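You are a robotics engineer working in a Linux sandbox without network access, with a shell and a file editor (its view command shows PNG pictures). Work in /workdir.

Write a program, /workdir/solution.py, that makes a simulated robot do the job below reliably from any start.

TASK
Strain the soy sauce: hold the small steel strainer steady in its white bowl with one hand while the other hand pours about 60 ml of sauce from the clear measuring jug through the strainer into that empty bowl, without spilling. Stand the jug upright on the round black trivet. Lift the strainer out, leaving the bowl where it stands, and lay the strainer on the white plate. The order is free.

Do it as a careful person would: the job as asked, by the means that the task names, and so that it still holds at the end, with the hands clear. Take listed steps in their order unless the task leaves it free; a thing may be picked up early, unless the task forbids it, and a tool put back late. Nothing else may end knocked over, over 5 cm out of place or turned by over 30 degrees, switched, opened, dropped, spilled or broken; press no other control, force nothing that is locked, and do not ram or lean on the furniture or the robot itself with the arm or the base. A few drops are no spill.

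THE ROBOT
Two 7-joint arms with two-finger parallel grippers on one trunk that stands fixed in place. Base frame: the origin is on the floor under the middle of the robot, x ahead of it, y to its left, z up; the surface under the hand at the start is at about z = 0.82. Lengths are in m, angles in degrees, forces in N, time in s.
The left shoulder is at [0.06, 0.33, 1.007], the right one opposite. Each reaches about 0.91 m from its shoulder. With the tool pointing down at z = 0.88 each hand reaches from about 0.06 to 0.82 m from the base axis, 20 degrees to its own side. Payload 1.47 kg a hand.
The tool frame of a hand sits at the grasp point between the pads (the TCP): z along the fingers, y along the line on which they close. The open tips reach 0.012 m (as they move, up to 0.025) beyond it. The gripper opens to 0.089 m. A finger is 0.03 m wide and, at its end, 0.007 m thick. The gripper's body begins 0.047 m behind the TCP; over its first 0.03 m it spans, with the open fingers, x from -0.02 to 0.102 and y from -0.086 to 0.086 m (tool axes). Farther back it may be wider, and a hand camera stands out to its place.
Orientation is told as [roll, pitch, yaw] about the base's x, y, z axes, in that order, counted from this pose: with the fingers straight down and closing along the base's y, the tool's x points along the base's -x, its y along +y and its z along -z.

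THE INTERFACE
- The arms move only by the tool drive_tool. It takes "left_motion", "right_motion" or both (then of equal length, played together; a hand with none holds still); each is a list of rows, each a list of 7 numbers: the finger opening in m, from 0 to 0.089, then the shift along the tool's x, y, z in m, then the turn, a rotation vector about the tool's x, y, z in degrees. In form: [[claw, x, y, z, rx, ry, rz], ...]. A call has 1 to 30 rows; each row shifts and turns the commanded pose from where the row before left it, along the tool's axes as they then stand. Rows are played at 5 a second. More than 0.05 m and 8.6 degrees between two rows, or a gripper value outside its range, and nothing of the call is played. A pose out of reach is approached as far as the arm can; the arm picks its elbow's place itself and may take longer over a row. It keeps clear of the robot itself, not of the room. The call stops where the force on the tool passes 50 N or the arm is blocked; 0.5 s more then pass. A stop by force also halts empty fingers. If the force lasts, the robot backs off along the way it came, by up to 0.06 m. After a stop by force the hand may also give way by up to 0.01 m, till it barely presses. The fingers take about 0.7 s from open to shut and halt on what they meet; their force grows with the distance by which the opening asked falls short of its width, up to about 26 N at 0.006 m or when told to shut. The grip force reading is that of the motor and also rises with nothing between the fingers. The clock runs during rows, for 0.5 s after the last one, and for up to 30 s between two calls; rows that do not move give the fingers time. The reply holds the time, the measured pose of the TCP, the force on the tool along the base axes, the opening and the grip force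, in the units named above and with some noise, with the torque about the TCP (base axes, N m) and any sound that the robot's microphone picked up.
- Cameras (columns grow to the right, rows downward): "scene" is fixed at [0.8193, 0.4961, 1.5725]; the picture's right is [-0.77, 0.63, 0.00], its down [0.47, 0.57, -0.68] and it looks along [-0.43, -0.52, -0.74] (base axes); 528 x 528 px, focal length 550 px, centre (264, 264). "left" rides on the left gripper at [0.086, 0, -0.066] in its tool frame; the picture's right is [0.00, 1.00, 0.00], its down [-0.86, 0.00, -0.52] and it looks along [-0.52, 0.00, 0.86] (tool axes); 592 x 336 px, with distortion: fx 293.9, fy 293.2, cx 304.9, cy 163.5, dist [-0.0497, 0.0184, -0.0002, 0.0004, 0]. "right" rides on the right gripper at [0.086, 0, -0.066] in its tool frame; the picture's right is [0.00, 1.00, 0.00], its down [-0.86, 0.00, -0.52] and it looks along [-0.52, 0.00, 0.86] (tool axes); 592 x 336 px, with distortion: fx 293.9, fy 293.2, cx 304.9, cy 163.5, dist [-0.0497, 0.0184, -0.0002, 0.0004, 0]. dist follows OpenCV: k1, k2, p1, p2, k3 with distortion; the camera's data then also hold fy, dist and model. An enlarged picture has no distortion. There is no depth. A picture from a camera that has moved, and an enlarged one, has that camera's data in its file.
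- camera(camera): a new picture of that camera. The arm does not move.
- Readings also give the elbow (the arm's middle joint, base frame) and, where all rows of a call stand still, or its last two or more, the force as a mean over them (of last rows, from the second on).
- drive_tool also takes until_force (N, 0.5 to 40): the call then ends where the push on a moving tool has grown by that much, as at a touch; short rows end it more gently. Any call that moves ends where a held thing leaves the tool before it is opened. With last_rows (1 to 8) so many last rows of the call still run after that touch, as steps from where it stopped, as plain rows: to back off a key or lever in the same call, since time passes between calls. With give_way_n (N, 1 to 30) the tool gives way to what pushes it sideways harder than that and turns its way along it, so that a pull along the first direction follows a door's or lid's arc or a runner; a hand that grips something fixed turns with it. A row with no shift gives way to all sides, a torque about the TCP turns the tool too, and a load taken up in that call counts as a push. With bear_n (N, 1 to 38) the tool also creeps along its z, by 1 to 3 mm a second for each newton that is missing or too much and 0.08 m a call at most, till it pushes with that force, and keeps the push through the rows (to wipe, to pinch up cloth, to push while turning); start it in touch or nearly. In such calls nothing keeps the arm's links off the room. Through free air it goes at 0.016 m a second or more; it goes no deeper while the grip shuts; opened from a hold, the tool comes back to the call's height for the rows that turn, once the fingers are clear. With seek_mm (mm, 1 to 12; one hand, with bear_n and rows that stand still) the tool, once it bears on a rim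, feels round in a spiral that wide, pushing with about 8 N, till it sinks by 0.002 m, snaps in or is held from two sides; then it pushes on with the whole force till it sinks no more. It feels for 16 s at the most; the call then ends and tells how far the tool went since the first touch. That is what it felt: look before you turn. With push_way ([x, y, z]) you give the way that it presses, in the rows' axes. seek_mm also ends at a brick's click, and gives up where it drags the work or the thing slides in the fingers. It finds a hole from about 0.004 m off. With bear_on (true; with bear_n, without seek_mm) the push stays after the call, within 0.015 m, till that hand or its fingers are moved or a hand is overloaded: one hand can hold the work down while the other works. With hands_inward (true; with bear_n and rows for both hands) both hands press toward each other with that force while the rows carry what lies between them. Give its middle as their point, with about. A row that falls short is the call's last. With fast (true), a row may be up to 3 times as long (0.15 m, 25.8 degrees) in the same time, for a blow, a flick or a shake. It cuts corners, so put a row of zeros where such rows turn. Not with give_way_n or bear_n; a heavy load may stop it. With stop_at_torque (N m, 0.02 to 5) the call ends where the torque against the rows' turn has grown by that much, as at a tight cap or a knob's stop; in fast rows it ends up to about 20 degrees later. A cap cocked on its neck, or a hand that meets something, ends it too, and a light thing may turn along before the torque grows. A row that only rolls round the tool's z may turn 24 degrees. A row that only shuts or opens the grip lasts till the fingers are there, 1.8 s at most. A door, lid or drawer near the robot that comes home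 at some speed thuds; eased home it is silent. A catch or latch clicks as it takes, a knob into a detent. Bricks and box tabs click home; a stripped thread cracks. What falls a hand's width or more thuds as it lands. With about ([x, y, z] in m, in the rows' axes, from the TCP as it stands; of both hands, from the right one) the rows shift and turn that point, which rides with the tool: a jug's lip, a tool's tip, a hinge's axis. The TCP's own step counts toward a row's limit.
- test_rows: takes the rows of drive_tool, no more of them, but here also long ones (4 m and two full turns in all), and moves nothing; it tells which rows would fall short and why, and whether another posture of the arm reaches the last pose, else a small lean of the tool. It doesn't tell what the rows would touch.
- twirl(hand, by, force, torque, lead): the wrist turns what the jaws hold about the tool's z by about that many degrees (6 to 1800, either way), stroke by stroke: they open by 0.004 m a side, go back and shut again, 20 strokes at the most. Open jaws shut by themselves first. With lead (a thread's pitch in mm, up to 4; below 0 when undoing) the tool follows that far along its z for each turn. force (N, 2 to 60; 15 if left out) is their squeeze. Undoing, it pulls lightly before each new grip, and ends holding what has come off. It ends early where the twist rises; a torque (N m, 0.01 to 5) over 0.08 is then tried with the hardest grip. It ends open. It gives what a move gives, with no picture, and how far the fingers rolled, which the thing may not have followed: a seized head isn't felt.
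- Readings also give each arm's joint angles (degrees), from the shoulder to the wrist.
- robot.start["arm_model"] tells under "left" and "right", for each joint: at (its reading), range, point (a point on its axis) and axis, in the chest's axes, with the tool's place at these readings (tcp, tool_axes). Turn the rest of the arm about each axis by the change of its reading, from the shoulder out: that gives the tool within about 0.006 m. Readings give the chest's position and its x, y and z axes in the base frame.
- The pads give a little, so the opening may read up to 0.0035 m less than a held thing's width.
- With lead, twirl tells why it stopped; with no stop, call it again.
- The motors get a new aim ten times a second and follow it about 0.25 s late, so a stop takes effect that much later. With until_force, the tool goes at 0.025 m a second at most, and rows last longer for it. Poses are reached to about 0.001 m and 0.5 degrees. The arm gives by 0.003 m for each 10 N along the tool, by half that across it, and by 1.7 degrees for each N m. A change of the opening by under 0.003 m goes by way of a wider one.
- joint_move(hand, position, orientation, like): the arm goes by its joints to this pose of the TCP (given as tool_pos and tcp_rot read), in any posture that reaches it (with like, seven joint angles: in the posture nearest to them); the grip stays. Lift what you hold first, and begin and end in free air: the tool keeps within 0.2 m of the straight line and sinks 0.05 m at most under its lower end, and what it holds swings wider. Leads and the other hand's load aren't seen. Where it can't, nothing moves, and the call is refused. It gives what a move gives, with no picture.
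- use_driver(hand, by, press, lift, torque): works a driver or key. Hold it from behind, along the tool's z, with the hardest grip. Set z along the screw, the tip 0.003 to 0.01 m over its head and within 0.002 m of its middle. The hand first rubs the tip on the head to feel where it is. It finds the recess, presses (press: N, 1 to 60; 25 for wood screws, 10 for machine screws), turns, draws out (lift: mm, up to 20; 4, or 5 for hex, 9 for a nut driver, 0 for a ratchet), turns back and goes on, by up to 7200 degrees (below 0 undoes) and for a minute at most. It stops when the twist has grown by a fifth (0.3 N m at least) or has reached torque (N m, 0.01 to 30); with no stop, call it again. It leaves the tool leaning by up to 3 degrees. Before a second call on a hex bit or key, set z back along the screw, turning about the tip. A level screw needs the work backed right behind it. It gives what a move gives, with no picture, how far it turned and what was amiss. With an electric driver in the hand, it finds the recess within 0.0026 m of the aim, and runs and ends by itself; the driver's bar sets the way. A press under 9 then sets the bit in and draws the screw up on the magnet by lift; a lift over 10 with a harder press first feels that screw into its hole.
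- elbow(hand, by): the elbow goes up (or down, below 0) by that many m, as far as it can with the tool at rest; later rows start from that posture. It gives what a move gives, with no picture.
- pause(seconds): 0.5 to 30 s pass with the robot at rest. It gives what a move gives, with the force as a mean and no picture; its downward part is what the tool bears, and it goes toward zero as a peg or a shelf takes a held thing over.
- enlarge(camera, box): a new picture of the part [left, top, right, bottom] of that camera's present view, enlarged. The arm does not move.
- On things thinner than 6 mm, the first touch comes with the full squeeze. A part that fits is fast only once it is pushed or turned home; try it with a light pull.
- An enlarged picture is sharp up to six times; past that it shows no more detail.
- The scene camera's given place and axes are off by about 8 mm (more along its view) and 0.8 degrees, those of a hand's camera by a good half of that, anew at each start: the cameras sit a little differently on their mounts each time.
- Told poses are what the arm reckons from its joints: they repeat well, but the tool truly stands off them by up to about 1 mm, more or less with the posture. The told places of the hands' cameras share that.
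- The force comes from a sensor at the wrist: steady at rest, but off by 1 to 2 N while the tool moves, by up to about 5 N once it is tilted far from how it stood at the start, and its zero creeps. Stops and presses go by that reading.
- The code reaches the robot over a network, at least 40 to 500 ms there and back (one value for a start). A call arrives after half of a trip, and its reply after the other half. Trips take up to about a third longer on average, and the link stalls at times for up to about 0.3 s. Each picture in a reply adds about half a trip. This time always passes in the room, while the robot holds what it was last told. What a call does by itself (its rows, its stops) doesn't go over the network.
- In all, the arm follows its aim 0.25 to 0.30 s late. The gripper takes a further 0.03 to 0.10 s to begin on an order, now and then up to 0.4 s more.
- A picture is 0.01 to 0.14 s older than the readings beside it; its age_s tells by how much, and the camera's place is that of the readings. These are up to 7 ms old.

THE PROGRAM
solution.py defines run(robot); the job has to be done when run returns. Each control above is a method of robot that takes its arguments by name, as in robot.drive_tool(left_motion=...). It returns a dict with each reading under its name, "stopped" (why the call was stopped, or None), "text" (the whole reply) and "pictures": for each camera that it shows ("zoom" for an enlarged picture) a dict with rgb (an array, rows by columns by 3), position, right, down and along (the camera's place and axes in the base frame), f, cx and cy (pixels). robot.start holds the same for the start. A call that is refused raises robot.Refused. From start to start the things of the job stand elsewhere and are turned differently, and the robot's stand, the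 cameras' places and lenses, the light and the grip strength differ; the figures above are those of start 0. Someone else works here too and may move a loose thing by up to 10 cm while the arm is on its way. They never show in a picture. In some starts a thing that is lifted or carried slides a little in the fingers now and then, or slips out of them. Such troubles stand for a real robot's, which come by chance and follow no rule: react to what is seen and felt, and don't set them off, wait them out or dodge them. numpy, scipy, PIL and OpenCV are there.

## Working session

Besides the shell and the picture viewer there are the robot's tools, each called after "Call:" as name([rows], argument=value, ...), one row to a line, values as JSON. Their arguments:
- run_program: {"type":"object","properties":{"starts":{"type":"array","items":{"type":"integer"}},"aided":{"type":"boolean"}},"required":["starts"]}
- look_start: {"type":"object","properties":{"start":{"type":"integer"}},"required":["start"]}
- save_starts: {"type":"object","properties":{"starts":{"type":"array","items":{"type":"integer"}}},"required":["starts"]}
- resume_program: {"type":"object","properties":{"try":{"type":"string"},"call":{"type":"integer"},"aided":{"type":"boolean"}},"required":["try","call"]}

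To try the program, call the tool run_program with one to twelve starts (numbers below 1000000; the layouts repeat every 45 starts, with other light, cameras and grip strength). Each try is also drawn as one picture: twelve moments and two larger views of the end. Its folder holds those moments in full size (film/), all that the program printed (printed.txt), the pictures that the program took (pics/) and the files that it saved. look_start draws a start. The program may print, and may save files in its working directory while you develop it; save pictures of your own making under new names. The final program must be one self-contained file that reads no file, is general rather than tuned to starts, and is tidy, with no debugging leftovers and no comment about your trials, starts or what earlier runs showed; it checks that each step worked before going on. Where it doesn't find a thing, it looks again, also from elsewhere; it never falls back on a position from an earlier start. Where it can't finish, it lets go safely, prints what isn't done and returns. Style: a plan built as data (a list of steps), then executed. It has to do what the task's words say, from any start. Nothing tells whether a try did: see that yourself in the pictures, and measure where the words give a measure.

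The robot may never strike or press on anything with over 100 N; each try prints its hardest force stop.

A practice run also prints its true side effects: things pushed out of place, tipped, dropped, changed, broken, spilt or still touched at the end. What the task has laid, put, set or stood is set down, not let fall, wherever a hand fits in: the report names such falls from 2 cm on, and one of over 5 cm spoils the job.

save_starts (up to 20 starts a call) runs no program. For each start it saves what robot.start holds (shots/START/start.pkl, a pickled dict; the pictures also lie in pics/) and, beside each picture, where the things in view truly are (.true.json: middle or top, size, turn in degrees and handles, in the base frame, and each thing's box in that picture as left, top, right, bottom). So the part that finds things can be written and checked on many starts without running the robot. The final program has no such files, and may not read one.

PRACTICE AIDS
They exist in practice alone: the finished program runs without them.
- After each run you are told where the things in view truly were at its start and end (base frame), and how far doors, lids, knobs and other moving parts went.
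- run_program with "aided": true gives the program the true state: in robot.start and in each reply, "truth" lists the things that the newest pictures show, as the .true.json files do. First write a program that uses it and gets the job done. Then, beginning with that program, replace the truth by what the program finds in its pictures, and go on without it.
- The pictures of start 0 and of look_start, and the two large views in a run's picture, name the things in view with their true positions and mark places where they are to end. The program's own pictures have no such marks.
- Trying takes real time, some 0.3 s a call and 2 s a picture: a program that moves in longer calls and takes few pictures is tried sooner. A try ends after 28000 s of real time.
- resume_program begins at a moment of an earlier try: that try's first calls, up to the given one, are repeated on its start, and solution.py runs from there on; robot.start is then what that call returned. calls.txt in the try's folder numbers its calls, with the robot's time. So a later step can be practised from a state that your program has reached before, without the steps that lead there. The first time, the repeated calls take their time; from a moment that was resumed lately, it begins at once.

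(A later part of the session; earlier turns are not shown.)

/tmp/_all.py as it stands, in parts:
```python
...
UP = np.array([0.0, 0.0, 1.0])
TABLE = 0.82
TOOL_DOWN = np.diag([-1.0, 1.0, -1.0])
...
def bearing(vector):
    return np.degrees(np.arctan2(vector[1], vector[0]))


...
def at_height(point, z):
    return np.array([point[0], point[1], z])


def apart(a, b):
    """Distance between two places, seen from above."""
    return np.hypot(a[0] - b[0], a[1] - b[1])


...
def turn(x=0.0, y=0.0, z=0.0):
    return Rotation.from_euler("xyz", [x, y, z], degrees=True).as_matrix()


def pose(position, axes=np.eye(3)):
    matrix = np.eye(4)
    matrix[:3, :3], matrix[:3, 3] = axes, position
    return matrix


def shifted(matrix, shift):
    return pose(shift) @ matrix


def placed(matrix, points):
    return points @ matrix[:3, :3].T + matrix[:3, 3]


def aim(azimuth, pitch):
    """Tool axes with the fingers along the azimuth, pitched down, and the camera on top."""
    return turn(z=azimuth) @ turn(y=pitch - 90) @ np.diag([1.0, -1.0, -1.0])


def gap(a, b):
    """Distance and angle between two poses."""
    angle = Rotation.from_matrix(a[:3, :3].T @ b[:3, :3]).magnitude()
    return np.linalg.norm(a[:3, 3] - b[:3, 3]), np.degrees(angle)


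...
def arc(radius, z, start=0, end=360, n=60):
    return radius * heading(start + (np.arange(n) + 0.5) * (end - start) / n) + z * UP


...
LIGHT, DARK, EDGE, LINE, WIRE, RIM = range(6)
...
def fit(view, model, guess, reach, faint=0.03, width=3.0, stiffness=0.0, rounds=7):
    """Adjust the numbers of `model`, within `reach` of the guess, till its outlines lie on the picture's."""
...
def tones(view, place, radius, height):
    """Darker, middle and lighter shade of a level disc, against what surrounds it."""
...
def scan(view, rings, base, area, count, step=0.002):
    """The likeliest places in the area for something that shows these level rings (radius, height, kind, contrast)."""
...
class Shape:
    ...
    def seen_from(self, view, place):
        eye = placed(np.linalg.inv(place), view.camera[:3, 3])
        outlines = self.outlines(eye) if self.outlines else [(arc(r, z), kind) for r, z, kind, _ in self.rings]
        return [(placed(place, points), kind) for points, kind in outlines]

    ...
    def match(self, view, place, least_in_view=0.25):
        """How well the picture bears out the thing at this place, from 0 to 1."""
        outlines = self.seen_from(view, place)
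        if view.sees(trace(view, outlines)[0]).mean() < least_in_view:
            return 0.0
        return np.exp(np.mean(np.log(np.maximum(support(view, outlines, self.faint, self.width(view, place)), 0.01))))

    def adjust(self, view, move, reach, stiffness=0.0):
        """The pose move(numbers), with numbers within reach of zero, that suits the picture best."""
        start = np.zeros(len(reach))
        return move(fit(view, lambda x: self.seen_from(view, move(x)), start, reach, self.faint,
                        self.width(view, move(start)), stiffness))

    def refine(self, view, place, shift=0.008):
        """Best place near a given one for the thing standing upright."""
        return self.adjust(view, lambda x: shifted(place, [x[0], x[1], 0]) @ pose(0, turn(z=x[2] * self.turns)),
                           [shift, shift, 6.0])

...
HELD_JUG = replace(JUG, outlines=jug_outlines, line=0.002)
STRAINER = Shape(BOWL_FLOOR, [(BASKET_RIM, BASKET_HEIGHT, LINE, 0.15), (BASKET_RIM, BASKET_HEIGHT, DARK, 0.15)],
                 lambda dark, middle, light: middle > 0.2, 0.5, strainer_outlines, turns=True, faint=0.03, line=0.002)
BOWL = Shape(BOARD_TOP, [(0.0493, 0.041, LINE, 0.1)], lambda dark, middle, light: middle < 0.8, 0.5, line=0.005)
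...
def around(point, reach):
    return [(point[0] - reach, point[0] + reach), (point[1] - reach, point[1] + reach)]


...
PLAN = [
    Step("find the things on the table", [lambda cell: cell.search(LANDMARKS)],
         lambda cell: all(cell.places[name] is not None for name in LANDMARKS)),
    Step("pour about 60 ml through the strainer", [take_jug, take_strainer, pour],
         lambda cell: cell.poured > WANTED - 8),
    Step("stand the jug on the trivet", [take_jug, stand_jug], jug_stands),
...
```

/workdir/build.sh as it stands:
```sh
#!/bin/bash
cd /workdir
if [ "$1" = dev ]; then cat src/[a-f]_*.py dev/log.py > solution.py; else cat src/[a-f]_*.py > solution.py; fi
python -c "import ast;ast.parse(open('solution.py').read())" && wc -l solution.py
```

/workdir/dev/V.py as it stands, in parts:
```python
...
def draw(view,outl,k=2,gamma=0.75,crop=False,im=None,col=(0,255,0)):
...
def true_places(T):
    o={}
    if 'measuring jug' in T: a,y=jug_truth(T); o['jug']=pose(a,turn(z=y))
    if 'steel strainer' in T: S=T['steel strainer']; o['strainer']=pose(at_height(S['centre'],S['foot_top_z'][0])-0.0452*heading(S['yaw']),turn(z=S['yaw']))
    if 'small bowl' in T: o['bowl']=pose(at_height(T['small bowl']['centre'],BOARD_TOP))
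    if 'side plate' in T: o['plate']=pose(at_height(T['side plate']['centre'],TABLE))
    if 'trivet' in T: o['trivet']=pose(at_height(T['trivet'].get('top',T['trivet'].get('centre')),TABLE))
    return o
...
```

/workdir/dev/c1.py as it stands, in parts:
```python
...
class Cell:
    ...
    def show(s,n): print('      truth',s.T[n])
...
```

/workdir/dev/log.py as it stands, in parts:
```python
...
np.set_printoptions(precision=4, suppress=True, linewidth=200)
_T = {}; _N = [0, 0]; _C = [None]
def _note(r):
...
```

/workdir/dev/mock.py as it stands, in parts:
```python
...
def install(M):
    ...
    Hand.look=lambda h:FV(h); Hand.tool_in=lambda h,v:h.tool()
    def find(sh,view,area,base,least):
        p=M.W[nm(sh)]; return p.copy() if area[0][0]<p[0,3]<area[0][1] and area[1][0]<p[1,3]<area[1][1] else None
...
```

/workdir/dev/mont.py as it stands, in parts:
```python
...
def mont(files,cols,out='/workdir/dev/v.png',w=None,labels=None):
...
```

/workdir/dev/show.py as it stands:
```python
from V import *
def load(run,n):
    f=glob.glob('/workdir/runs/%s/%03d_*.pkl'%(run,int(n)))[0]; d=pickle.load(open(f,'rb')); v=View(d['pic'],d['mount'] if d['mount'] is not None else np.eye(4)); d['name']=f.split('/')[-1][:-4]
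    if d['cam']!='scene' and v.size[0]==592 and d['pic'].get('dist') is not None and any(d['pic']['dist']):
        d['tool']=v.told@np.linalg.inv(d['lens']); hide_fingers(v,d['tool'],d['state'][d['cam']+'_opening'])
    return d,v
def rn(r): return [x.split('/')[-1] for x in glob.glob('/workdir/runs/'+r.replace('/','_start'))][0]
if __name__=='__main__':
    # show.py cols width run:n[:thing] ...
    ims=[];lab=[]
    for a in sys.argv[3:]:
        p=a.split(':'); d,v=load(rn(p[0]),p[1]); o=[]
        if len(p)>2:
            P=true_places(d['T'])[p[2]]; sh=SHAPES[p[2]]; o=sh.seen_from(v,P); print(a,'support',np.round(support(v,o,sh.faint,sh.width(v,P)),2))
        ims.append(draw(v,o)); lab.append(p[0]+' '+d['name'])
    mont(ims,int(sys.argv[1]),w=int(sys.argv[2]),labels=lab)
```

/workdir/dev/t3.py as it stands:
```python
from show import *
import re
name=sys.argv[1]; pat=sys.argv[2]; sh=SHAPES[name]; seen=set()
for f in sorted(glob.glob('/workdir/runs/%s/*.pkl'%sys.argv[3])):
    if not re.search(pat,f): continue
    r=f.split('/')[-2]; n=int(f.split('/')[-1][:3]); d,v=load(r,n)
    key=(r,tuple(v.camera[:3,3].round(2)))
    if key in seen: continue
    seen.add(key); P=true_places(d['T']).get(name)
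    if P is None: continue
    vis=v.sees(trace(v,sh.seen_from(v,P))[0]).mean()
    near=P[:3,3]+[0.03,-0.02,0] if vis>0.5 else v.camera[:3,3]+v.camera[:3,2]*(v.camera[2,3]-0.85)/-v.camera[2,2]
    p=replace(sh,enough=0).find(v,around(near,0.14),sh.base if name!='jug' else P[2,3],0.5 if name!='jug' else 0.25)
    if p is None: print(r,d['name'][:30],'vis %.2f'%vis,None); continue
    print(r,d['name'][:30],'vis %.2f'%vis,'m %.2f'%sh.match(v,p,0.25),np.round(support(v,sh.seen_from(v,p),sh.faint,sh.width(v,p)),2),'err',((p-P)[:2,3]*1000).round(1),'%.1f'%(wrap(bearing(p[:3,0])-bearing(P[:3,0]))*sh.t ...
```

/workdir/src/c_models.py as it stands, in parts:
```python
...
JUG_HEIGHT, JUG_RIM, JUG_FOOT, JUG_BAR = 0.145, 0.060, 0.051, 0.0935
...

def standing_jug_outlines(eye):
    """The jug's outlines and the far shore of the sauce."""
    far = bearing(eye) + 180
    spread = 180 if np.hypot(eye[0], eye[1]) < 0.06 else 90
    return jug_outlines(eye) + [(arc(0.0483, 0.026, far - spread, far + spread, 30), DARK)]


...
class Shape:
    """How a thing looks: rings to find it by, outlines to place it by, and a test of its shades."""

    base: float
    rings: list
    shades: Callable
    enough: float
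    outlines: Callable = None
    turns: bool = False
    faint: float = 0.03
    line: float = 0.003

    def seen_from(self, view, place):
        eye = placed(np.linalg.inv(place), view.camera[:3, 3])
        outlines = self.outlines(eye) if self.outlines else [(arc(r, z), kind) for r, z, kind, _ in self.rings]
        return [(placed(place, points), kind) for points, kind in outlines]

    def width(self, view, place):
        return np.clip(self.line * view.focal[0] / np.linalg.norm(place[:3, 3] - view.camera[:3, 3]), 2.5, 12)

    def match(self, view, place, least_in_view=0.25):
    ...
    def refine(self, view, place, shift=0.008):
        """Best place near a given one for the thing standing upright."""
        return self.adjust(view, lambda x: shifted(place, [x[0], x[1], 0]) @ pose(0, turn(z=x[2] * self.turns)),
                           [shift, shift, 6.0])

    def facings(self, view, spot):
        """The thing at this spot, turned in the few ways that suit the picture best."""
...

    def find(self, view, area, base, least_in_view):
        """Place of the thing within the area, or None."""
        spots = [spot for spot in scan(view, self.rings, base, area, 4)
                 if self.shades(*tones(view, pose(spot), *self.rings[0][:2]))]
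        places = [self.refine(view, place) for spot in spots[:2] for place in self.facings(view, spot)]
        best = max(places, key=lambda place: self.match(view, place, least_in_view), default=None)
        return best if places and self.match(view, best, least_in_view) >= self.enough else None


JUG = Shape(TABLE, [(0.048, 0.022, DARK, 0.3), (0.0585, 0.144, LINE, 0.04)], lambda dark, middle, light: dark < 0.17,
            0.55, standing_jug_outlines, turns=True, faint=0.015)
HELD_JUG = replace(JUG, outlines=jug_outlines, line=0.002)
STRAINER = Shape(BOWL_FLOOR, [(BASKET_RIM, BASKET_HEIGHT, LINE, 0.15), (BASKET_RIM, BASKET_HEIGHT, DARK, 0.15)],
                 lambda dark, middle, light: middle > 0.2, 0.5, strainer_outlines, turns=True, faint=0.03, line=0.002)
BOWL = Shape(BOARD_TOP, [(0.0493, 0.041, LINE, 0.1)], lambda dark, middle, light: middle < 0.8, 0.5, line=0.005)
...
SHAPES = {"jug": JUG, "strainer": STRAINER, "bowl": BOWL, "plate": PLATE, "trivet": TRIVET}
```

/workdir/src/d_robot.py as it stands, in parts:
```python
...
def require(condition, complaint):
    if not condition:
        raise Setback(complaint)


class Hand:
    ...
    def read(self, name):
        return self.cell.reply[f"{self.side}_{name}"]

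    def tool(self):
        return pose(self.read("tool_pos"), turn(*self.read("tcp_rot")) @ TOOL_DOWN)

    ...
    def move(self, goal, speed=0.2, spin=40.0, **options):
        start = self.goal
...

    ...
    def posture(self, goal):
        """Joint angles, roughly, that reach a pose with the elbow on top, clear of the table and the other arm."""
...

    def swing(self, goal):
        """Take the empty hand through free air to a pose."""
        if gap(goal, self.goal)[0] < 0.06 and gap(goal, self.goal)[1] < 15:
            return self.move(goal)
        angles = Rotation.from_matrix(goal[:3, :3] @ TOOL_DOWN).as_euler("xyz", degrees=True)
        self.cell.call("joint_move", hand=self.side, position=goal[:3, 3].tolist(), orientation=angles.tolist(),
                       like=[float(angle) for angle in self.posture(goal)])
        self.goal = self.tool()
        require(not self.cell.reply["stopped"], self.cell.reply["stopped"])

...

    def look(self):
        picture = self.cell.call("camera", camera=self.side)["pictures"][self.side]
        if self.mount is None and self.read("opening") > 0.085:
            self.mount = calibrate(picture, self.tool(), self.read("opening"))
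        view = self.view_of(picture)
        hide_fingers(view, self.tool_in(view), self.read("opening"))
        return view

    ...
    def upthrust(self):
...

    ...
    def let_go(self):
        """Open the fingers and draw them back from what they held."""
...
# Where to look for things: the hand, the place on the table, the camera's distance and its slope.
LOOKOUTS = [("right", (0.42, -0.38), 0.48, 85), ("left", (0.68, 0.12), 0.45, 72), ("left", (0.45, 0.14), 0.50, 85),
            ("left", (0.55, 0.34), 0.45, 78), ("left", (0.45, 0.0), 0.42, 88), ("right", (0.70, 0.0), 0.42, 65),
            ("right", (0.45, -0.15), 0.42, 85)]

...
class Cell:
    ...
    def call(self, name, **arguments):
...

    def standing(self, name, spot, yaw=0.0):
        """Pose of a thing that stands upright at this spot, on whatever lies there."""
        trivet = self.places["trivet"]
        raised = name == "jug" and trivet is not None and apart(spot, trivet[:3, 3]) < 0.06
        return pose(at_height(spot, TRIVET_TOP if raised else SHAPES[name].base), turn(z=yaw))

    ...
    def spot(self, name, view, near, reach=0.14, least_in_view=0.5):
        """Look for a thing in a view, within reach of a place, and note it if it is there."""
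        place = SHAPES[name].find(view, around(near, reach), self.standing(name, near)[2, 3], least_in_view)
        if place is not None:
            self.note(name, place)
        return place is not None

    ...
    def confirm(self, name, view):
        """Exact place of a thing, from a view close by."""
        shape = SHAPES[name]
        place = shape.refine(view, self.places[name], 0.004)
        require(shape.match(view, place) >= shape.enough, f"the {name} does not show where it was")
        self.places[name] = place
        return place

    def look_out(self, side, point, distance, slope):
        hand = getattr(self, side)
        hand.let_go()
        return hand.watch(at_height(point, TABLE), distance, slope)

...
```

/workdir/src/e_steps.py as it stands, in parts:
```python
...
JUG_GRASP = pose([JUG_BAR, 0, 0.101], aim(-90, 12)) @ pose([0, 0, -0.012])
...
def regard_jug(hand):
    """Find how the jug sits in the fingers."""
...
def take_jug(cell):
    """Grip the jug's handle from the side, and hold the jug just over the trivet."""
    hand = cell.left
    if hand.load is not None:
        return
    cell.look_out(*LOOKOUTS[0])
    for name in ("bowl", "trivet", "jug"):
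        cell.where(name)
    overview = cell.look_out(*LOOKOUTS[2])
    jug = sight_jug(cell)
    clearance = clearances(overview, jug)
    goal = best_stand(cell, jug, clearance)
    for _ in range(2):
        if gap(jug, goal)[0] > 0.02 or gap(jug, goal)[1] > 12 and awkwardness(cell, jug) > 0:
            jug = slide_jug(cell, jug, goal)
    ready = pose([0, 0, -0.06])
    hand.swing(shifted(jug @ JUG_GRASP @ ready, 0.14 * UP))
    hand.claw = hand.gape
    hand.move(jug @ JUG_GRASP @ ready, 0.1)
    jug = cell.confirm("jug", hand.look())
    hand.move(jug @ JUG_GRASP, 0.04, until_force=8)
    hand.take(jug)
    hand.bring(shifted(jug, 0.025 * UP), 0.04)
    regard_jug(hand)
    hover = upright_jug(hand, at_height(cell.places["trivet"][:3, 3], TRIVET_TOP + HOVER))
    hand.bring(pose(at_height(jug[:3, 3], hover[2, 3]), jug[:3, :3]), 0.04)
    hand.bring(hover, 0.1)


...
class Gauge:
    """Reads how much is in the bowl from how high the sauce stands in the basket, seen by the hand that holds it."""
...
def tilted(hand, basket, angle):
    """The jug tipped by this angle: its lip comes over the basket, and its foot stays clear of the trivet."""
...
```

```bash
cd /workdir/dev; python show.py 2 800 012/7:110:strainer 012/9:47:strainer 012/7:114:strainer 012/9:126:strainer; python - <<'EOF'
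from show import *
for r,n in [('012/7',110),('012/9',47)]:
    d,v=load(rn(r),n); P=true_places(d['T'])['strainer']
    for s in scan(v,STRAINER.rings,STRAINER.base,around(P[:3,3],0.14),4): print(((s-P[:3,3])*1000).round(),tones(v,pose(s),*STRAINER.rings[0][:2]))
    print(d['T']['steel strainer'], d['places']['strainer'][:3,3],P[:3,3])
    p=STRAINER.refine(v,P); print(STRAINER.match(v,p),(p-P)[:3,3])
EOF
grep -n -A22 '^10[4-5] ' ../runs/012_start7/printed.txt | cut -c1-200 | head -24
```

```text
012/7:110:strainer support [0.8  0.75]
012/9:47:strainer support [0.26 0.21]
012/7:114:strainer support [0.74 0.74]
012/9:126:strainer support [0.54]
[-18.  16.   2.] [0.5364 0.8599 1.0053]
[-26.  62.   2.] [0.6484 0.8533 1.0195]
[-98. -70.   2.] [0.9486 0.9851 0.9988]
[-56.  92.   2.] [1.0225 1.2368 1.2751]
{'name': 'steel strainer', 'centre': [0.367, 0.048, 0.849], 'size': [0.203, 0.081, 0.046], 'yaw': 130.0, 'tilt': 0, 'foot_top_z': [0.826, 0.872]} [0.3971 0.0146 0.828 ] [0.3961 0.0134 0.826 ]
0.8019712555552363 [ 0.0009 -0.0017  0.    ]
[-6.  2.  0.] [0.5833 0.659  0.7792]
[-48.  -6.   0.] [0.4998 0.8414 1.1292]
[-60.  92.   0.] [0.3094 0.4712 1.1179]
[-112.   86.    0.] [0.5464 0.7116 0.9744]
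{'name': 'steel strainer', 'centre': [0.612, 0.055, 0.851], 'size': [0.203, 0.081, 0.046], 'yaw': -173.0, 'tilt': 0, 'foot_top_z': [0.828, 0.874]} [0.6539 0.0636 0.828 ] [0.6569 0.0605 0.828 ]
0.5556725023109939 [-0.0042  0.0016  0.    ]
149:104   r t=157.7 drive[11] lay_strainer.bring [0.3172 0.1108 0.918 ] [ 74  45  11  77 -52 113 140] elb 1.18 F [0.7, -0.9, -0.3] M [0.05, 0.04, -0.02] 0.0293  
150-105_r_lay_strainer
151-        match plate 0.88 [0.3797 0.0352 0.82  ] yaw 0.0 lean 0.0 err mm [ 0.7 -0.8  0. ] yaw 0.0
152-106   r t=160.8 drive[10] lay_strainer.bring [0.3171 0.1079 0.8737] [ 74  48  10  78 -52 109 144] elb 1.16 F [0.6, -0.3, -0.2] M [0.03, 0.01, -0.06] 0.0293  
153-107   r t=161.9 drive[1] lay_strainer.let_go.grip [0.3168 0.1082 0.8737] [ 74  48  10  78 -52 109 144] elb 1.16 F [0.6, -0.5, 0.1] M [-0.01, 0.0, -0.05] 0.0547  
154-108   r t=164.4 drive[9] lay_strainer.let_go.rise.shift [0.3183 0.1083 1.0718] [ 78  36   8  68 -56 123 125] elb 1.21 F [0.6, -0.7, -0.1] M [0.0, 0.0, -0.02] 0.0547  
155-109   r t=165.7 drive[3] strainer_lies.sight_strainer.swing [0.3038 0.1251 1.0396] [ 76  37  10  67 -50 119 129] elb 1.21 F [0.7, -0.5, -0.3] M [-0.02, -0.01, -0.03] 0.0547  
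156-110_r_strainer_lies.sight_strainer
157-        match strainer 0.21 [0.3059 0.0811 0.828 ] yaw -23.3 lean 0.0 err mm [-90.2  67.7   2. ] yaw -153.3
158-111   r t=169.0 joint[0] strainer_lies.sight_strainer.swing [0.5921 0.1049 1.0378] [ 45  20   4  99 -76  43 100] elb 1.27 F [-0.9, 0.2, -0.1] M [-0.06, -0.15, -0.06] 0.0547  
159-112_r_strainer_lies.sight_strainer
160-        match strainer 0.31 [0.6333 0.2406 0.828 ] yaw -86.8 lean 0.0 err mm [237.2 227.2   2. ] yaw 143.2
161-113   r t=172.4 joint[0] strainer_lies.sight_strainer.swing [0.2863 0.146  1.0381] [ 78  43  12  58 -51 123 128] elb 1.19 F [0.8, 0.1, 0.1] M [-0.02, 0.04, -0.12] 0.0547  
162-114_r_strainer_lies.sight_strainer
163-        match strainer 0.20 [0.3327 0.0304 0.828 ] yaw 137.0 lean 0.0 err mm [-63.3  17.1   2. ] yaw 7.0
164-115   r t=174.8 joint[0] strainer_lies.sight_strainer.swing [0.3967 0.1352 1.0377] [ 66  27  12  85 -61  95 118] elb 1.25 F [0.4, -0.2, -0.1] M [-0.01, -0.02, -0.01] 0.0547  
165-116_r_strainer_lies.sight_strainer
166-        match strainer 0.18 [0.6455 0.0789 0.828 ] yaw -103.7 lean 0.0 err mm [249.5  65.5   2. ] yaw 126.3
167-117   r t=177.0 joint[0] strainer_lies.sight_strainer.swing [0.4894 0.1221 1.0391] [ 56  19   9  97 -69  70 110] elb 1.27 F [0.0, -0.1, 0.6] M [-0.01, 0.01, -0.01] 0.0547  
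168-118_r_strainer_lies.sight_strainer
169-        match strainer 0.25 [0.616  0.1951 0.828 ] yaw -84.8 lean 0.0 err mm [219.9 181.7   2. ] yaw 145.2
170-lay the strainer on the plate: the strainer was not found
171-119   r t=179.1 drive[3] take_stock.let_go.rise.shift [0.4897 0.1211 1.069 ] [ 56  18   9  95 -68  72 106] elb 1.27 F [-0.3, 0.1, 0.1] M [-0.03, -0.09, -0.02] 0.0547  
```

View /workdir/dev/v.png

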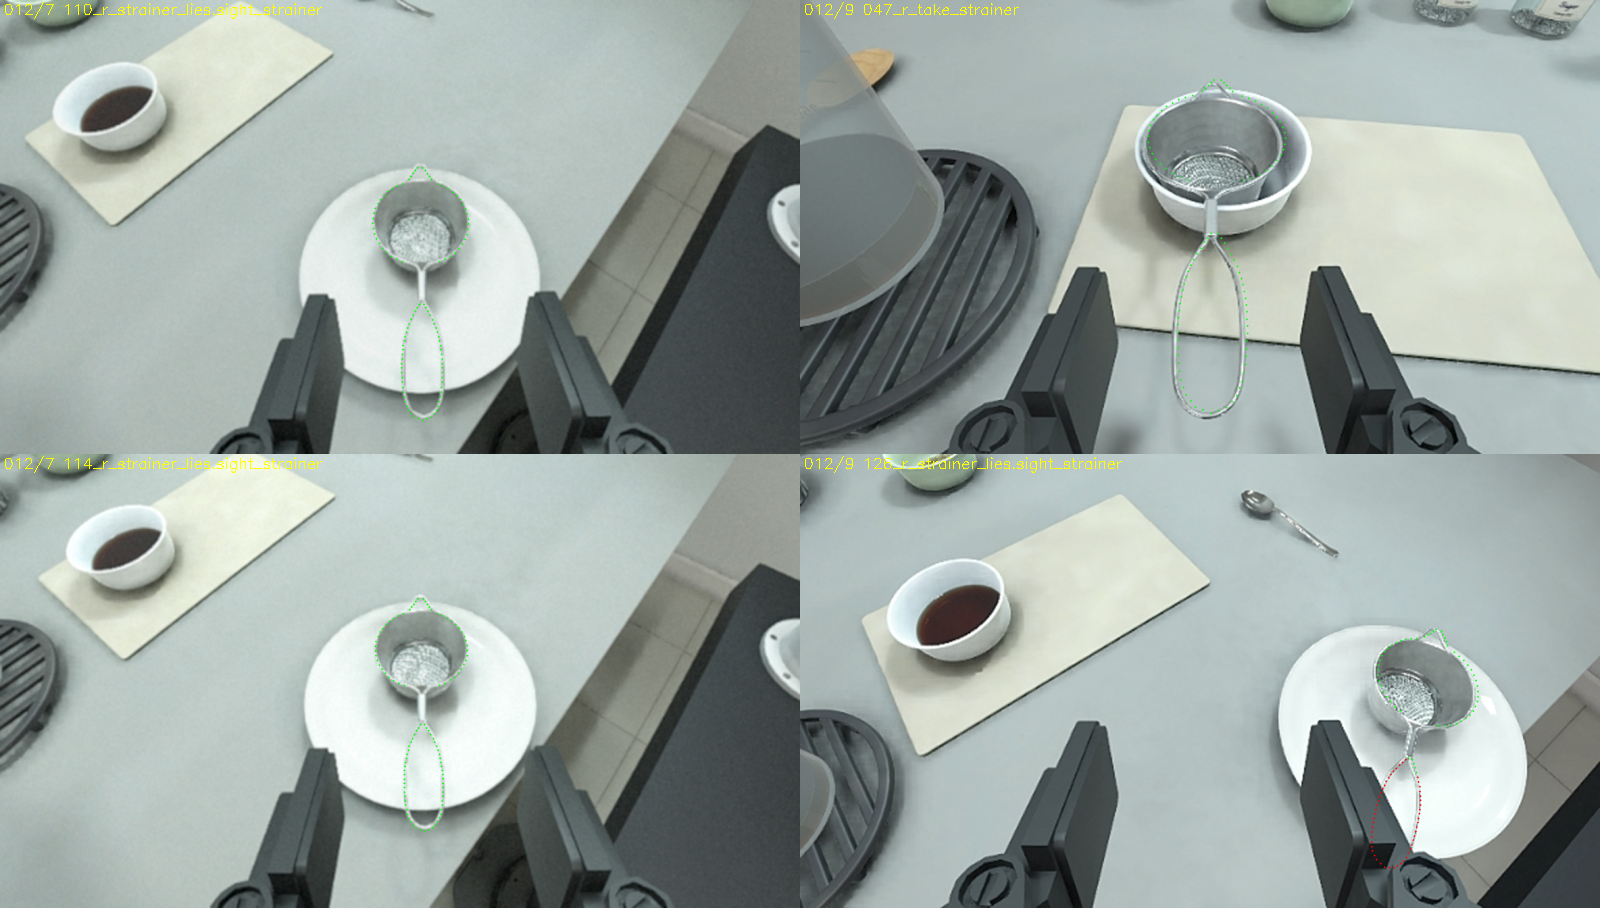

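```bash
cd /workdir/dev; python - <<'EOF'
from show import *
ims=[];lab=[]
for r,ns,g in [('012/7',[69,71,73,75,77,79,83],[0,29,32,45,52,57,67]),('012/9',[79,81,83,85,87,89,93],[0,16,31,35,38,53,60])]:
    for n,x in zip(ns,g):
        d,v=load(rn(r),n); ims.append(draw(v,[],k=1)[:,100:500]); lab.append('%s %d'%(r,x))
mont(ims,5,w=380,labels=lab)
EOF
sed -n '/^ 66 /,/^ 84 /p' ../runs/012_start7/printed.txt | grep -v enlarge | cut -c1-170
```

```text
 66   l t=101.3 drive[4] pour.tip [0.7206 0.2232 1.0329] [  39   16  -25  117 -144   44   92] elb 1.28 F [0.8, -2.5, -8.8] M [0.09, -0.76, 0.39] 0.0101  
        GAUGE 0.0 lean 69.00
 68   l t=103.1 drive[4] pour.tip [0.7209 0.2204 1.0355] [  39   16  -25  117 -143   44   90] elb 1.28 F [1.1, -2.8, -8.9] M [0.08, -0.79, 0.44] 0.0101  
        GAUGE 0.0 lean 70.30
 70   l t=104.9 drive[4] pour.tip [0.7207 0.2171 1.0379] [  40   16  -25  117 -143   44   88] elb 1.28 F [1.1, -2.9, -8.6] M [0.06, -0.77, 0.45] 0.0101  
        GAUGE 29.0 lean 71.60
 72   l t=106.3 drive[2] pour.tip [0.7208 0.2157 1.0382] [  40   16  -25  117 -142   44   88] elb 1.28 F [0.8, -2.6, -8.3] M [0.07, -0.75, 0.4] 0.0101  
        GAUGE 32.0 lean 72.23
 74   l t=107.7 drive[2] pour.tip [0.7211 0.2143 1.0388] [  40   16  -25  117 -142   44   87] elb 1.28 F [0.9, -2.4, -8.4] M [0.07, -0.76, 0.38] 0.0101  
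        GAUGE 45.0 lean 72.78
 76   l t=109.1 drive[2] pour.tip [0.721  0.2143 1.0397] [  40   16  -25  117 -142   44   86] elb 1.28 F [1.0, -2.6, -8.2] M [0.05, -0.76, 0.41] 0.0101  
        GAUGE 52.0 lean 73.00
 78   l t=110.5 drive[2] pour.tip [0.7218 0.2133 1.0406] [  40   16  -25  116 -142   44   86] elb 1.28 F [1.1, -2.5, -8.1] M [0.05, -0.74, 0.39] 0.0101  
        GAUGE 57.0 lean 73.15
 80   l t=112.7 drive[6] pour.tip [0.7212 0.2422 1.0347] [  36   14  -24  117 -147   41  101] elb 1.28 F [1.0, -2.5, -8.0] M [0.11, -0.74, 0.39] 0.0101  
 81   l t=114.5 pause[0] pour [0.7212 0.242  1.0346] [  36   14  -24  117 -147   41  101] elb 1.28 F [0.9, -2.6, -8.2] M [0.11, -0.76, 0.4] 0.0101  
 82   l t=120.8 drive[28] pour.tip [0.6148 0.3293 0.9595] [  33    5  -19  139 -126   55  153] elb 1.29 F [1.0, -1.9, -7.0] M [0.51, -0.42, 0.31] 0.0101  
        GAUGE 67.0 lean 0.00
 84   l t=123.3 drive[7] stand_jug.bring [0.6565 0.3888 0.9595] [  27   12  -23  130 -130   50  156] elb 1.28 F [1.4, -2.0, -6.8] M [0.53, -0.36, 0.38] 0.0101  
```

View /workdir/dev/v.png

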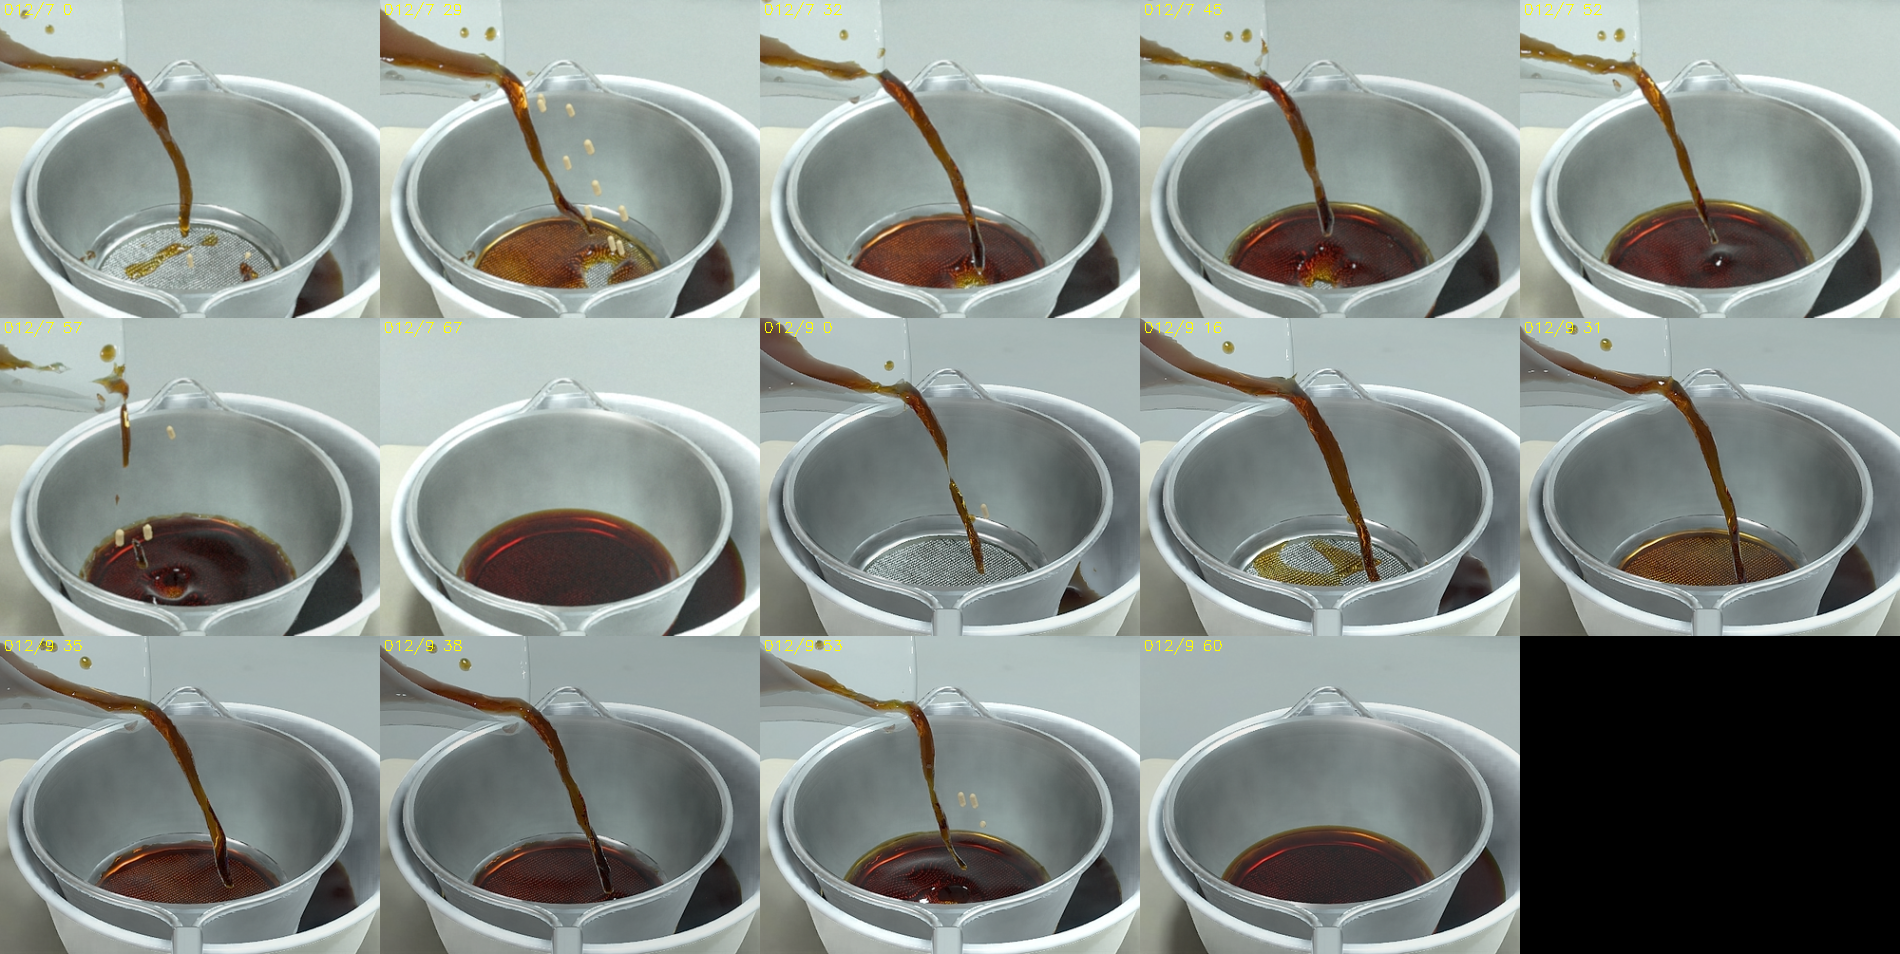

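```bash
cd /workdir/dev; cat > vol.py <<'EOF'
from show import *
def level(r,n):
    d,v=load(r,n); hid=v.hidden.copy(); v.hidden[:]=0
    jug=HELD_JUG.adjust(v,lambda x:d['tool']@pose(x[:3],turn(*x[3:]))@d['load'],np.array([0.008,0.002,0.008,4,6,4]),0.03); v.hidden[:]=hid
    c=placed(jug,np.array([0,0,0.022])); far=bearing(v.camera[:3,3]-c)+180
    def m(x): 
        c=placed(jug,np.array([0,0,x[0]])); return [(c+arc(0.0483+0.05*(x[0]-0.026),0,far-60,far+60,40),DARK)]
    x=fit(v,m,[0.022],[0.01],faint=0.05); return x[0],draw(v,m(x),k=1)
def bowl(r,n):
    d,v=load(r,n); B=d['places']['bowl']; B=BOWL.refine(v,B); c=at_height(B[:3,3],0); far=bearing(v.camera[:3,3]-c)+180
    R=lambda z:0.0421+(z-0.843)*0.45
    m=lambda x:[(c+arc(R(x[0]),x[0],far-60,far+60,40),DARK)]
    x=fit(v,m,[0.84],[0.008],faint=0.2); return x[0],draw(v,m(x)+BOWL.seen_from(v,B),k=2,crop=True)
if __name__=='__main__':
  ims=[]
  for D in sorted(glob.glob('/workdir/runs/'+sys.argv[1]+'*')):
    r=D.split('/')[-1]; num=lambda p:[int(f.split('/')[-1][:3]) for f in sorted(glob.glob(D+'/*'+p+'*.pkl'))]
    a,b=num('pour.regard_jug'),num('stand_jug.regard_jug')
    if not(a and b): continue
    (l0,i0),(l1,i1)=level(r,a[0]),level(r,b[0]); ims+=[i0,i1]
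    g=[l for l in open(D+'/printed.txt') if l.startswith('About')]
    print(r,'level %.1f -> %.1f  = %.0f ml (8.1/mm)'%(l0*1e3,l1*1e3,(l0-l1)*8100),g)
  mont(ims,4,w=450)
EOF
python vol.py 012
```

```text
012_start7 level 28.8 -> 22.2  = 54 ml (8.1/mm) ['About 67 ml are in the bowl.\n']
012_start9 level 25.6 -> 19.9  = 46 ml (8.1/mm) ['About 60 ml are in the bowl.\n']
```

View /workdir/dev/v.png

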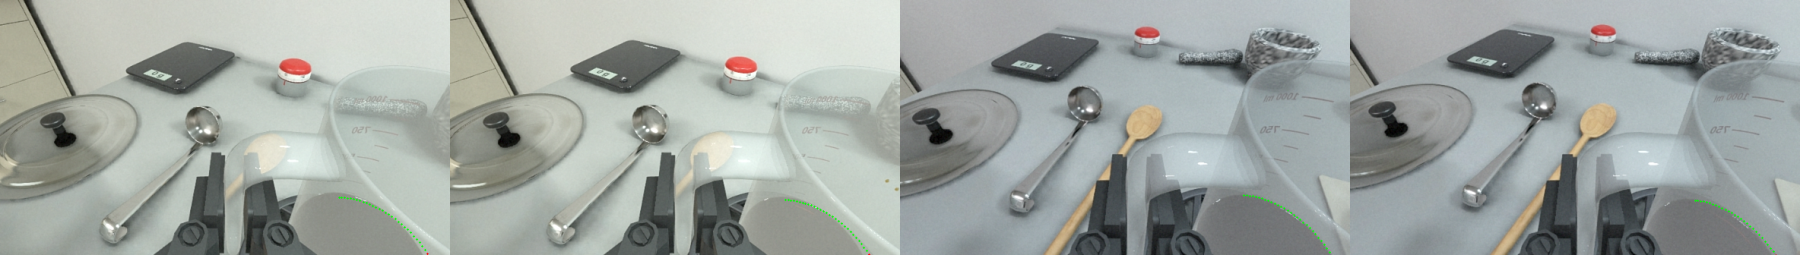

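```bash
cd /workdir; python - <<'EOF'
p='src/c_models.py'; s=open(p).read()
s=s.replace('''def standing_jug_outlines(eye):
    """The jug's outlines and the far shore of the sauce."""''','''def standing_jug_outlines(eye, poured=0.0):
    """The jug's outlines and the far shore of the sauce."""''')
s=s.replace("arc(0.0483, 0.026, far","arc(0.0483, 0.026 - poured / 8000, far")
s=s.replace('''    line: float = 0.003
''','''    line: float = 0.003
    slack: float = 0.008
''')
s=s.replace("[shift, shift, 6.0])","[shift, shift, 750 * shift])")
s=s.replace('''    def find(self, view, area, base, least_in_view):
        """Place of the thing within the area, or None."""''','''    def find(self, view, area, base, least_in_view, likely):
        """Place of the thing, within the area or at one of the likely places; None if it doesn't show."""''')
s=s.replace('''        places = [self.refine(view, place) for spot in spots[:2] for place in self.facings(view, spot)]
''','''        places = [self.refine(view, place, self.slack) for spot in spots[:2] for place in self.facings(view, spot)]
        places += [self.refine(view, place) for place in likely]
''')
s=s.replace('''lambda dark, middle, light: middle > 0.2, 0.5, strainer_outlines, turns=True, faint=0.03, line=0.002)''','''lambda dark, middle, light: middle > 0.2, 0.5, strainer_outlines, turns=True, line=0.002, slack=0.02)''')
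s=s.replace("JUG = Shape(TABLE, [(0.048, 0.022, DARK, 0.3), (0.0585, 0.144, LINE, 0.04)], lambda dark, middle, light: dark < 0.17,\n            0.55,","JUG = Shape(TABLE, [(0.048, 0.022, DARK, 0.3), (0.058, JUG_HEIGHT, LINE, 0.04)],\n            lambda dark, middle, light: dark < 0.17, 0.55,")
s=s.replace("HELD_JUG = replace(JUG, outlines=jug_outlines, line=0.002)","HELD_JUG = replace(JUG, outlines=jug_outlines, enough=0.5, line=0.002)")
open(p,'w').write(s)

p='src/d_robot.py'; s=open(p).read()
i=s.index('    def swing(self, goal):'); j=s.index('    def look(self):')
s=s[:i]+'''    def travel(self, goal):
        """Take the empty hand through free air to a pose."""
        distance, angle = gap(goal, self.goal)
        if distance < 0.002 and angle < 1:
            return
        if distance < 0.06 and angle < 15:
            return self.move(goal)
        angles = Rotation.from_matrix(goal[:3, :3] @ TOOL_DOWN).as_euler("xyz", degrees=True)
        self.cell.call("joint_move", hand=self.side, position=goal[:3, 3].tolist(), orientation=angles.tolist(),
                       like=[float(angle) for angle in self.posture(goal)])
        self.goal = self.tool()
        require(not self.cell.reply["stopped"], self.cell.reply["stopped"])

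    def viewpoint(self, point, distance, slope, azimuth=0.0):
        """The pose in which the camera looks down at a place by `slope`, from this far."""
        axes = aim(azimuth, slope - np.degrees(np.arccos(self.lens[2, 2])))
        return pose(point - axes @ (self.lens[:3, 3] + distance * self.lens[:3, 2]), axes)

    def park(self):
        self.let_go()
        self.travel(self.viewpoint(np.array([0.45, 0.38 * self.sign, TABLE]), 0.48, 85))

    def swing(self, goal):
        """Travel to a pose; the other hand, if it is empty, gets out of the way first."""
        other = self.cell.right if self is self.cell.left else self.cell.left
        if other.load is None:
            other.park()
        self.travel(goal)

    def watch(self, *viewpoint):
        self.let_go()
        self.swing(self.viewpoint(*viewpoint))
        return self.look()

'''+s[j:]
s=s.replace('''LOOKOUTS = [("right", (0.42, -0.38), 0.48, 85), ("left", (0.68, 0.12), 0.45, 72), ("left", (0.45, 0.14), 0.50, 85),
            ("left", (0.55, 0.34), 0.45, 78), ("left", (0.45, 0.0), 0.42, 88), ("right", (0.70, 0.0), 0.42, 65),
            ("right", (0.45, -0.15), 0.42, 85)]''','''OVERVIEW = ("left", (0.45, 0.14), 0.50, 85)
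LOOKOUTS = [("right", (0.45, -0.38), 0.48, 85), ("left", (0.68, 0.12), 0.45, 72), OVERVIEW,
            ("left", (0.55, 0.34), 0.45, 78), ("left", (0.45, 0.0), 0.42, 88), ("right", (0.70, 0.0), 0.42, 65),
            ("right", (0.45, -0.15), 0.42, 85)]''')
s=s.replace('''        place = SHAPES[name].find(view, around(near, reach), self.standing(name, near)[2, 3], least_in_view)
''','''        likely = [place for place in [self.places[name]] if place is not None and apart(place[:3, 3], near) < reach]
        place = self.shape(name).find(view, around(near, reach), self.standing(name, near)[2, 3], least_in_view, likely)
''')
s=s.replace('''    def standing(self, name''','''    def shape(self, name):
        if name == "jug":
            return replace(JUG, outlines=lambda eye: standing_jug_outlines(eye, self.poured))
        return SHAPES[name]

    def standing(self, name''')
s=s.replace('''        shape = SHAPES[name]
        place = shape.refine(view, self.places[name], 0.004)
        require(shape.match(view, place) >= shape.enough,''','''        shape = self.shape(name)
        place = shape.refine(view, self.places[name], 0.005)
        require(shape.match(view, place) >= 0.8 * shape.enough,''')
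s=s.replace('''        hand = getattr(self, side)
        hand.let_go()
        return hand.watch(at_height(point, TABLE), distance, slope)''','''        return getattr(self, side).watch(at_height(point, TABLE), distance, slope)''')
open(p,'w').write(s)

p='src/e_steps.py'; s=open(p).read()
s=s.replace("    cell.look_out(*LOOKOUTS[0])\n","    cell.right.park()\n").replace("cell.look_out(*LOOKOUTS[2])","cell.look_out(*OVERVIEW)")
s=s.replace("hand.swing(shifted(jug @ JUG_GRASP @ ready, 0.14 * UP))","hand.swing(shifted(jug @ JUG_GRASP @ ready, 0.16 * UP))")
open(p,'w').write(s)

s=open('dev/log.py').read()
s+='''
_pour = pour
def _weigh(cell):
    w = [cell.left.upthrust() for _ in range(4)]; print('        WEIGHT', w, np.mean(w))
def _dev_pour(cell):
    g = Gauge(cell.right); regard_jug(cell.left); p = tilted(cell.left, g.basket, 0) @ np.linalg.inv(cell.left.load)
    cell.left.move(p, 0.08); _weigh(cell)
    _pour(cell)
    cell.left.move(p, 0.08); _weigh(cell)
def after_view(cell):
    h = cell.left; h.move(shifted(cell.places['jug'] @ JUG_GRASP @ pose([0, 0, -0.06]), 0.0 * UP), 0.1); cell.call('pause', seconds=1); h.look(); h.let_go()
PLAN[1].actions[-1] = _dev_pour
PLAN[2].actions.append(after_view)
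'''
open('dev/log.py','w').write(s)
s=open('dev/mock.py').read()
s=s.replace("def find(sh,view,area,base,least):","def find(sh,view,area,base,least,likely):")
open('dev/mock.py','w').write(s)
s=open('dev/t3.py').read()
s=s.replace("0.5 if name!='jug' else 0.25)","0.5 if name!='jug' else 0.25,[])")
open('dev/t3.py','w').write(s)
EOF
cd dev; python t3.py strainer '_r_.*(sight_strainer|take_strainer)' '012*' | cut -c1-120 & python mock.py 0,45 | sed 's/lsink=[^ ]* //' | awk 'NF>3' ; wait
```

```text
012_start35 118_r_strainer_lies.sight_stra vis 1.00 m 0.67 [0.62 0.72] err [ 0.4 -2.7] -0.1
012_start35 120_r_take_strainer.sight_stra vis 1.00 m 0.77 [0.68 0.88] err [ 0.7 -3.3] -0.9
012_start35 122_r_take_strainer vis 1.00 m 0.69 [0.52 0.91] err [ 0.7 -2.2] -0.7
012_start35 136_r_strainer_lies.sight_stra vis 1.00 m 0.80 [0.76 0.84] err [-0.9 -1.4] -0.4
012_start35 146_r_strainer_lies.sight_stra vis 1.00 m 0.74 [0.8  0.68] err [-3.2 -0.4] -0.8
012_start7 035_r_take_strainer.sight_stra vis 1.00 m 0.72 [0.62 0.84] err [ 1.  -0.1] 0.5
012_start7 037_r_take_strainer vis 1.00 m 0.72 [0.68 0.75] err [0.6 1.4] -0.3
012_start7 110_r_strainer_lies.sight_stra vis 1.00 m 0.81 [0.78 0.84] err [ 0.6 -1.4] 0.1
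012_start7 114_r_strainer_lies.sight_stra vis 1.00 m 0.78 [0.76 0.81] err [ 1.  -1.1] 0.1
012_start7 116_r_strainer_lies.sight_stra vis 0.31 m 0.46 [0.82 0.26] err [298.3  96.2] -40.3
012_start7 118_r_strainer_lies.sight_stra vis 0.00 m 0.39 [0.46 0.33] err [272.7 198.8] 153.6
012_start7 121_r_strainer_lies.sight_stra vis 1.00 m 0.80 [0.76 0.84] err [ 0.7 -0.9] 0.1
012_start9 045_r_take_strainer.sight_stra vis 1.00 m 0.77 [0.66 0.89] err [-2.6  2. ] 0.4
012_start9 047_r_take_strainer vis 1.00 m 0.28 [0.48 0.16] err [-5.9  2.7] -52.0
012_start9 120_r_strainer_lies.sight_stra vis 1.00 m 0.87 [0.88 0.86] err [-0.1  2.6] 0.8
012_start9 124_r_strainer_lies.sight_stra vis 1.00 m 0.76 [0.62 0.93] err [0.3 1.9] 0.8
012_start9 126_r_strainer_lies.sight_stra vis 0.51 m 0.34 [0.72 0.16] err [0.3 5. ] 61.5
012_start9 128_r_strainer_lies.sight_stra vis 0.17 m 0.22 [0.36 0.14] err [220.8 249.2] 117.7
0 t 175 lpole=0.11@take_jug:771 rpole=0.13@
1 t 174 lpole=0.12@take_jug:769
2 t 198 lpole=0.09@take_jug:769
3 t 174 lsink=-0.03@take_jug:769
4 t 173 lelbz=1.14@sight_jug:700 rpole=0.12@
5 t 200 lpole=0.11@take_jug:769
6 t 172 lsink=-0.03@take_jug:769
7 t 174 arms=0.13@lay_strainer:910 lelbz=1.14@sight_jug:700 rpole=0.11@ rbase=0.13@lay_strainer:909
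8 t 177 lpole=0.09@take_jug:769
9 t 175 lpole=0.09@take_jug:769
10 t 179 lpole=0.12@take_jug:769 rpole=0.12@
11 t 177 lpole=0.08@take_jug:769
12 t 175 lpole=0.12@take_jug:769
13 t 179 lpole=0.09@take_jug:769
14 t 175 lpole=0.11@take_jug:769
15 t 177 lpole=0.09@take_jug:769
16 t 171 lsink=-0.04@take_jug:769
17 t 180 lsink=-0.04@take_jug:769
18 t 175 lsink=-0.03@take_jug:769
19 t 176 lpole=0.09@take_jug:769
20 t 173 lpole=0.12@take_jug:769
21 t 176 lsink=-0.04@take_jug:769
22 t 176 lsink=-0.04@take_jug:769
23 t 198 lsink=-0.03@take_jug:769
24 t 173 lsink=-0.03@take_jug:769
25 t 172 lpole=0.09@take_jug:769
26 t 179 arms=0.16@take_jug:771 lpole=0.12@take_jug:769 lbase=0.15@take_jug:771
27 t 176 lsink=-0.04@take_jug:769
28 t 183 lpole=0.11@take_jug:769
29 t 178 lsink=-0.04@take_jug:769
30 t 177 arms=0.17@lay_strainer:910 lpole=0.10@take_jug:769
31 t 196 lsink=-0.03@take_jug:769
32 t 175 lelbz=1.12@sight_jug:700 lpole=0.12@take_jug:771 rpole=0.12@
33 t 177 lpole=0.09@take_jug:769
34 t 174 lpole=0.10@take_jug:771
35 t 178 lsink=-0.04@take_jug:769
36 t 170 lpole=0.11@take_jug:771
37 t 175 lelbz=1.14@sight_jug:700 rpole=0.12@
38 t 178 lsink=-0.04@take_jug:769
39 t 179 lsink=-0.04@take_jug:769
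40 t 150 rpole=0.12@
41 t 175 lsink=-0.03@take_jug:769
42 t 173 lsink=-0.03@take_jug:769
43 t 177 arms=0.14@lay_strainer:910 rpole=0.12@ rbase=0.16@lay_strainer:909
44 t 174 lsink=-0.03@take_jug:769
```

```bash
cd /workdir; sed -i 's/middle > 0.2, 0.5, strainer_outlines/middle > 0.2, 0.55, strainer_outlines/' src/c_models.py; python - <<'EOF'
s=open('/workdir/dev/log.py').read()
s=s.replace("_T = {};","""import builtins
def print(*a):
    with open('log.txt', 'a') as f: builtins.print(*a, file=f)
    if inspect.currentframe().f_back.f_code.co_name in ('attempt', 'run'): builtins.print(*a)
_T = {};""",1)
open('/workdir/dev/log.py','w').write(s)
EOF
./build.sh dev
```

```text
1137 solution.py
```

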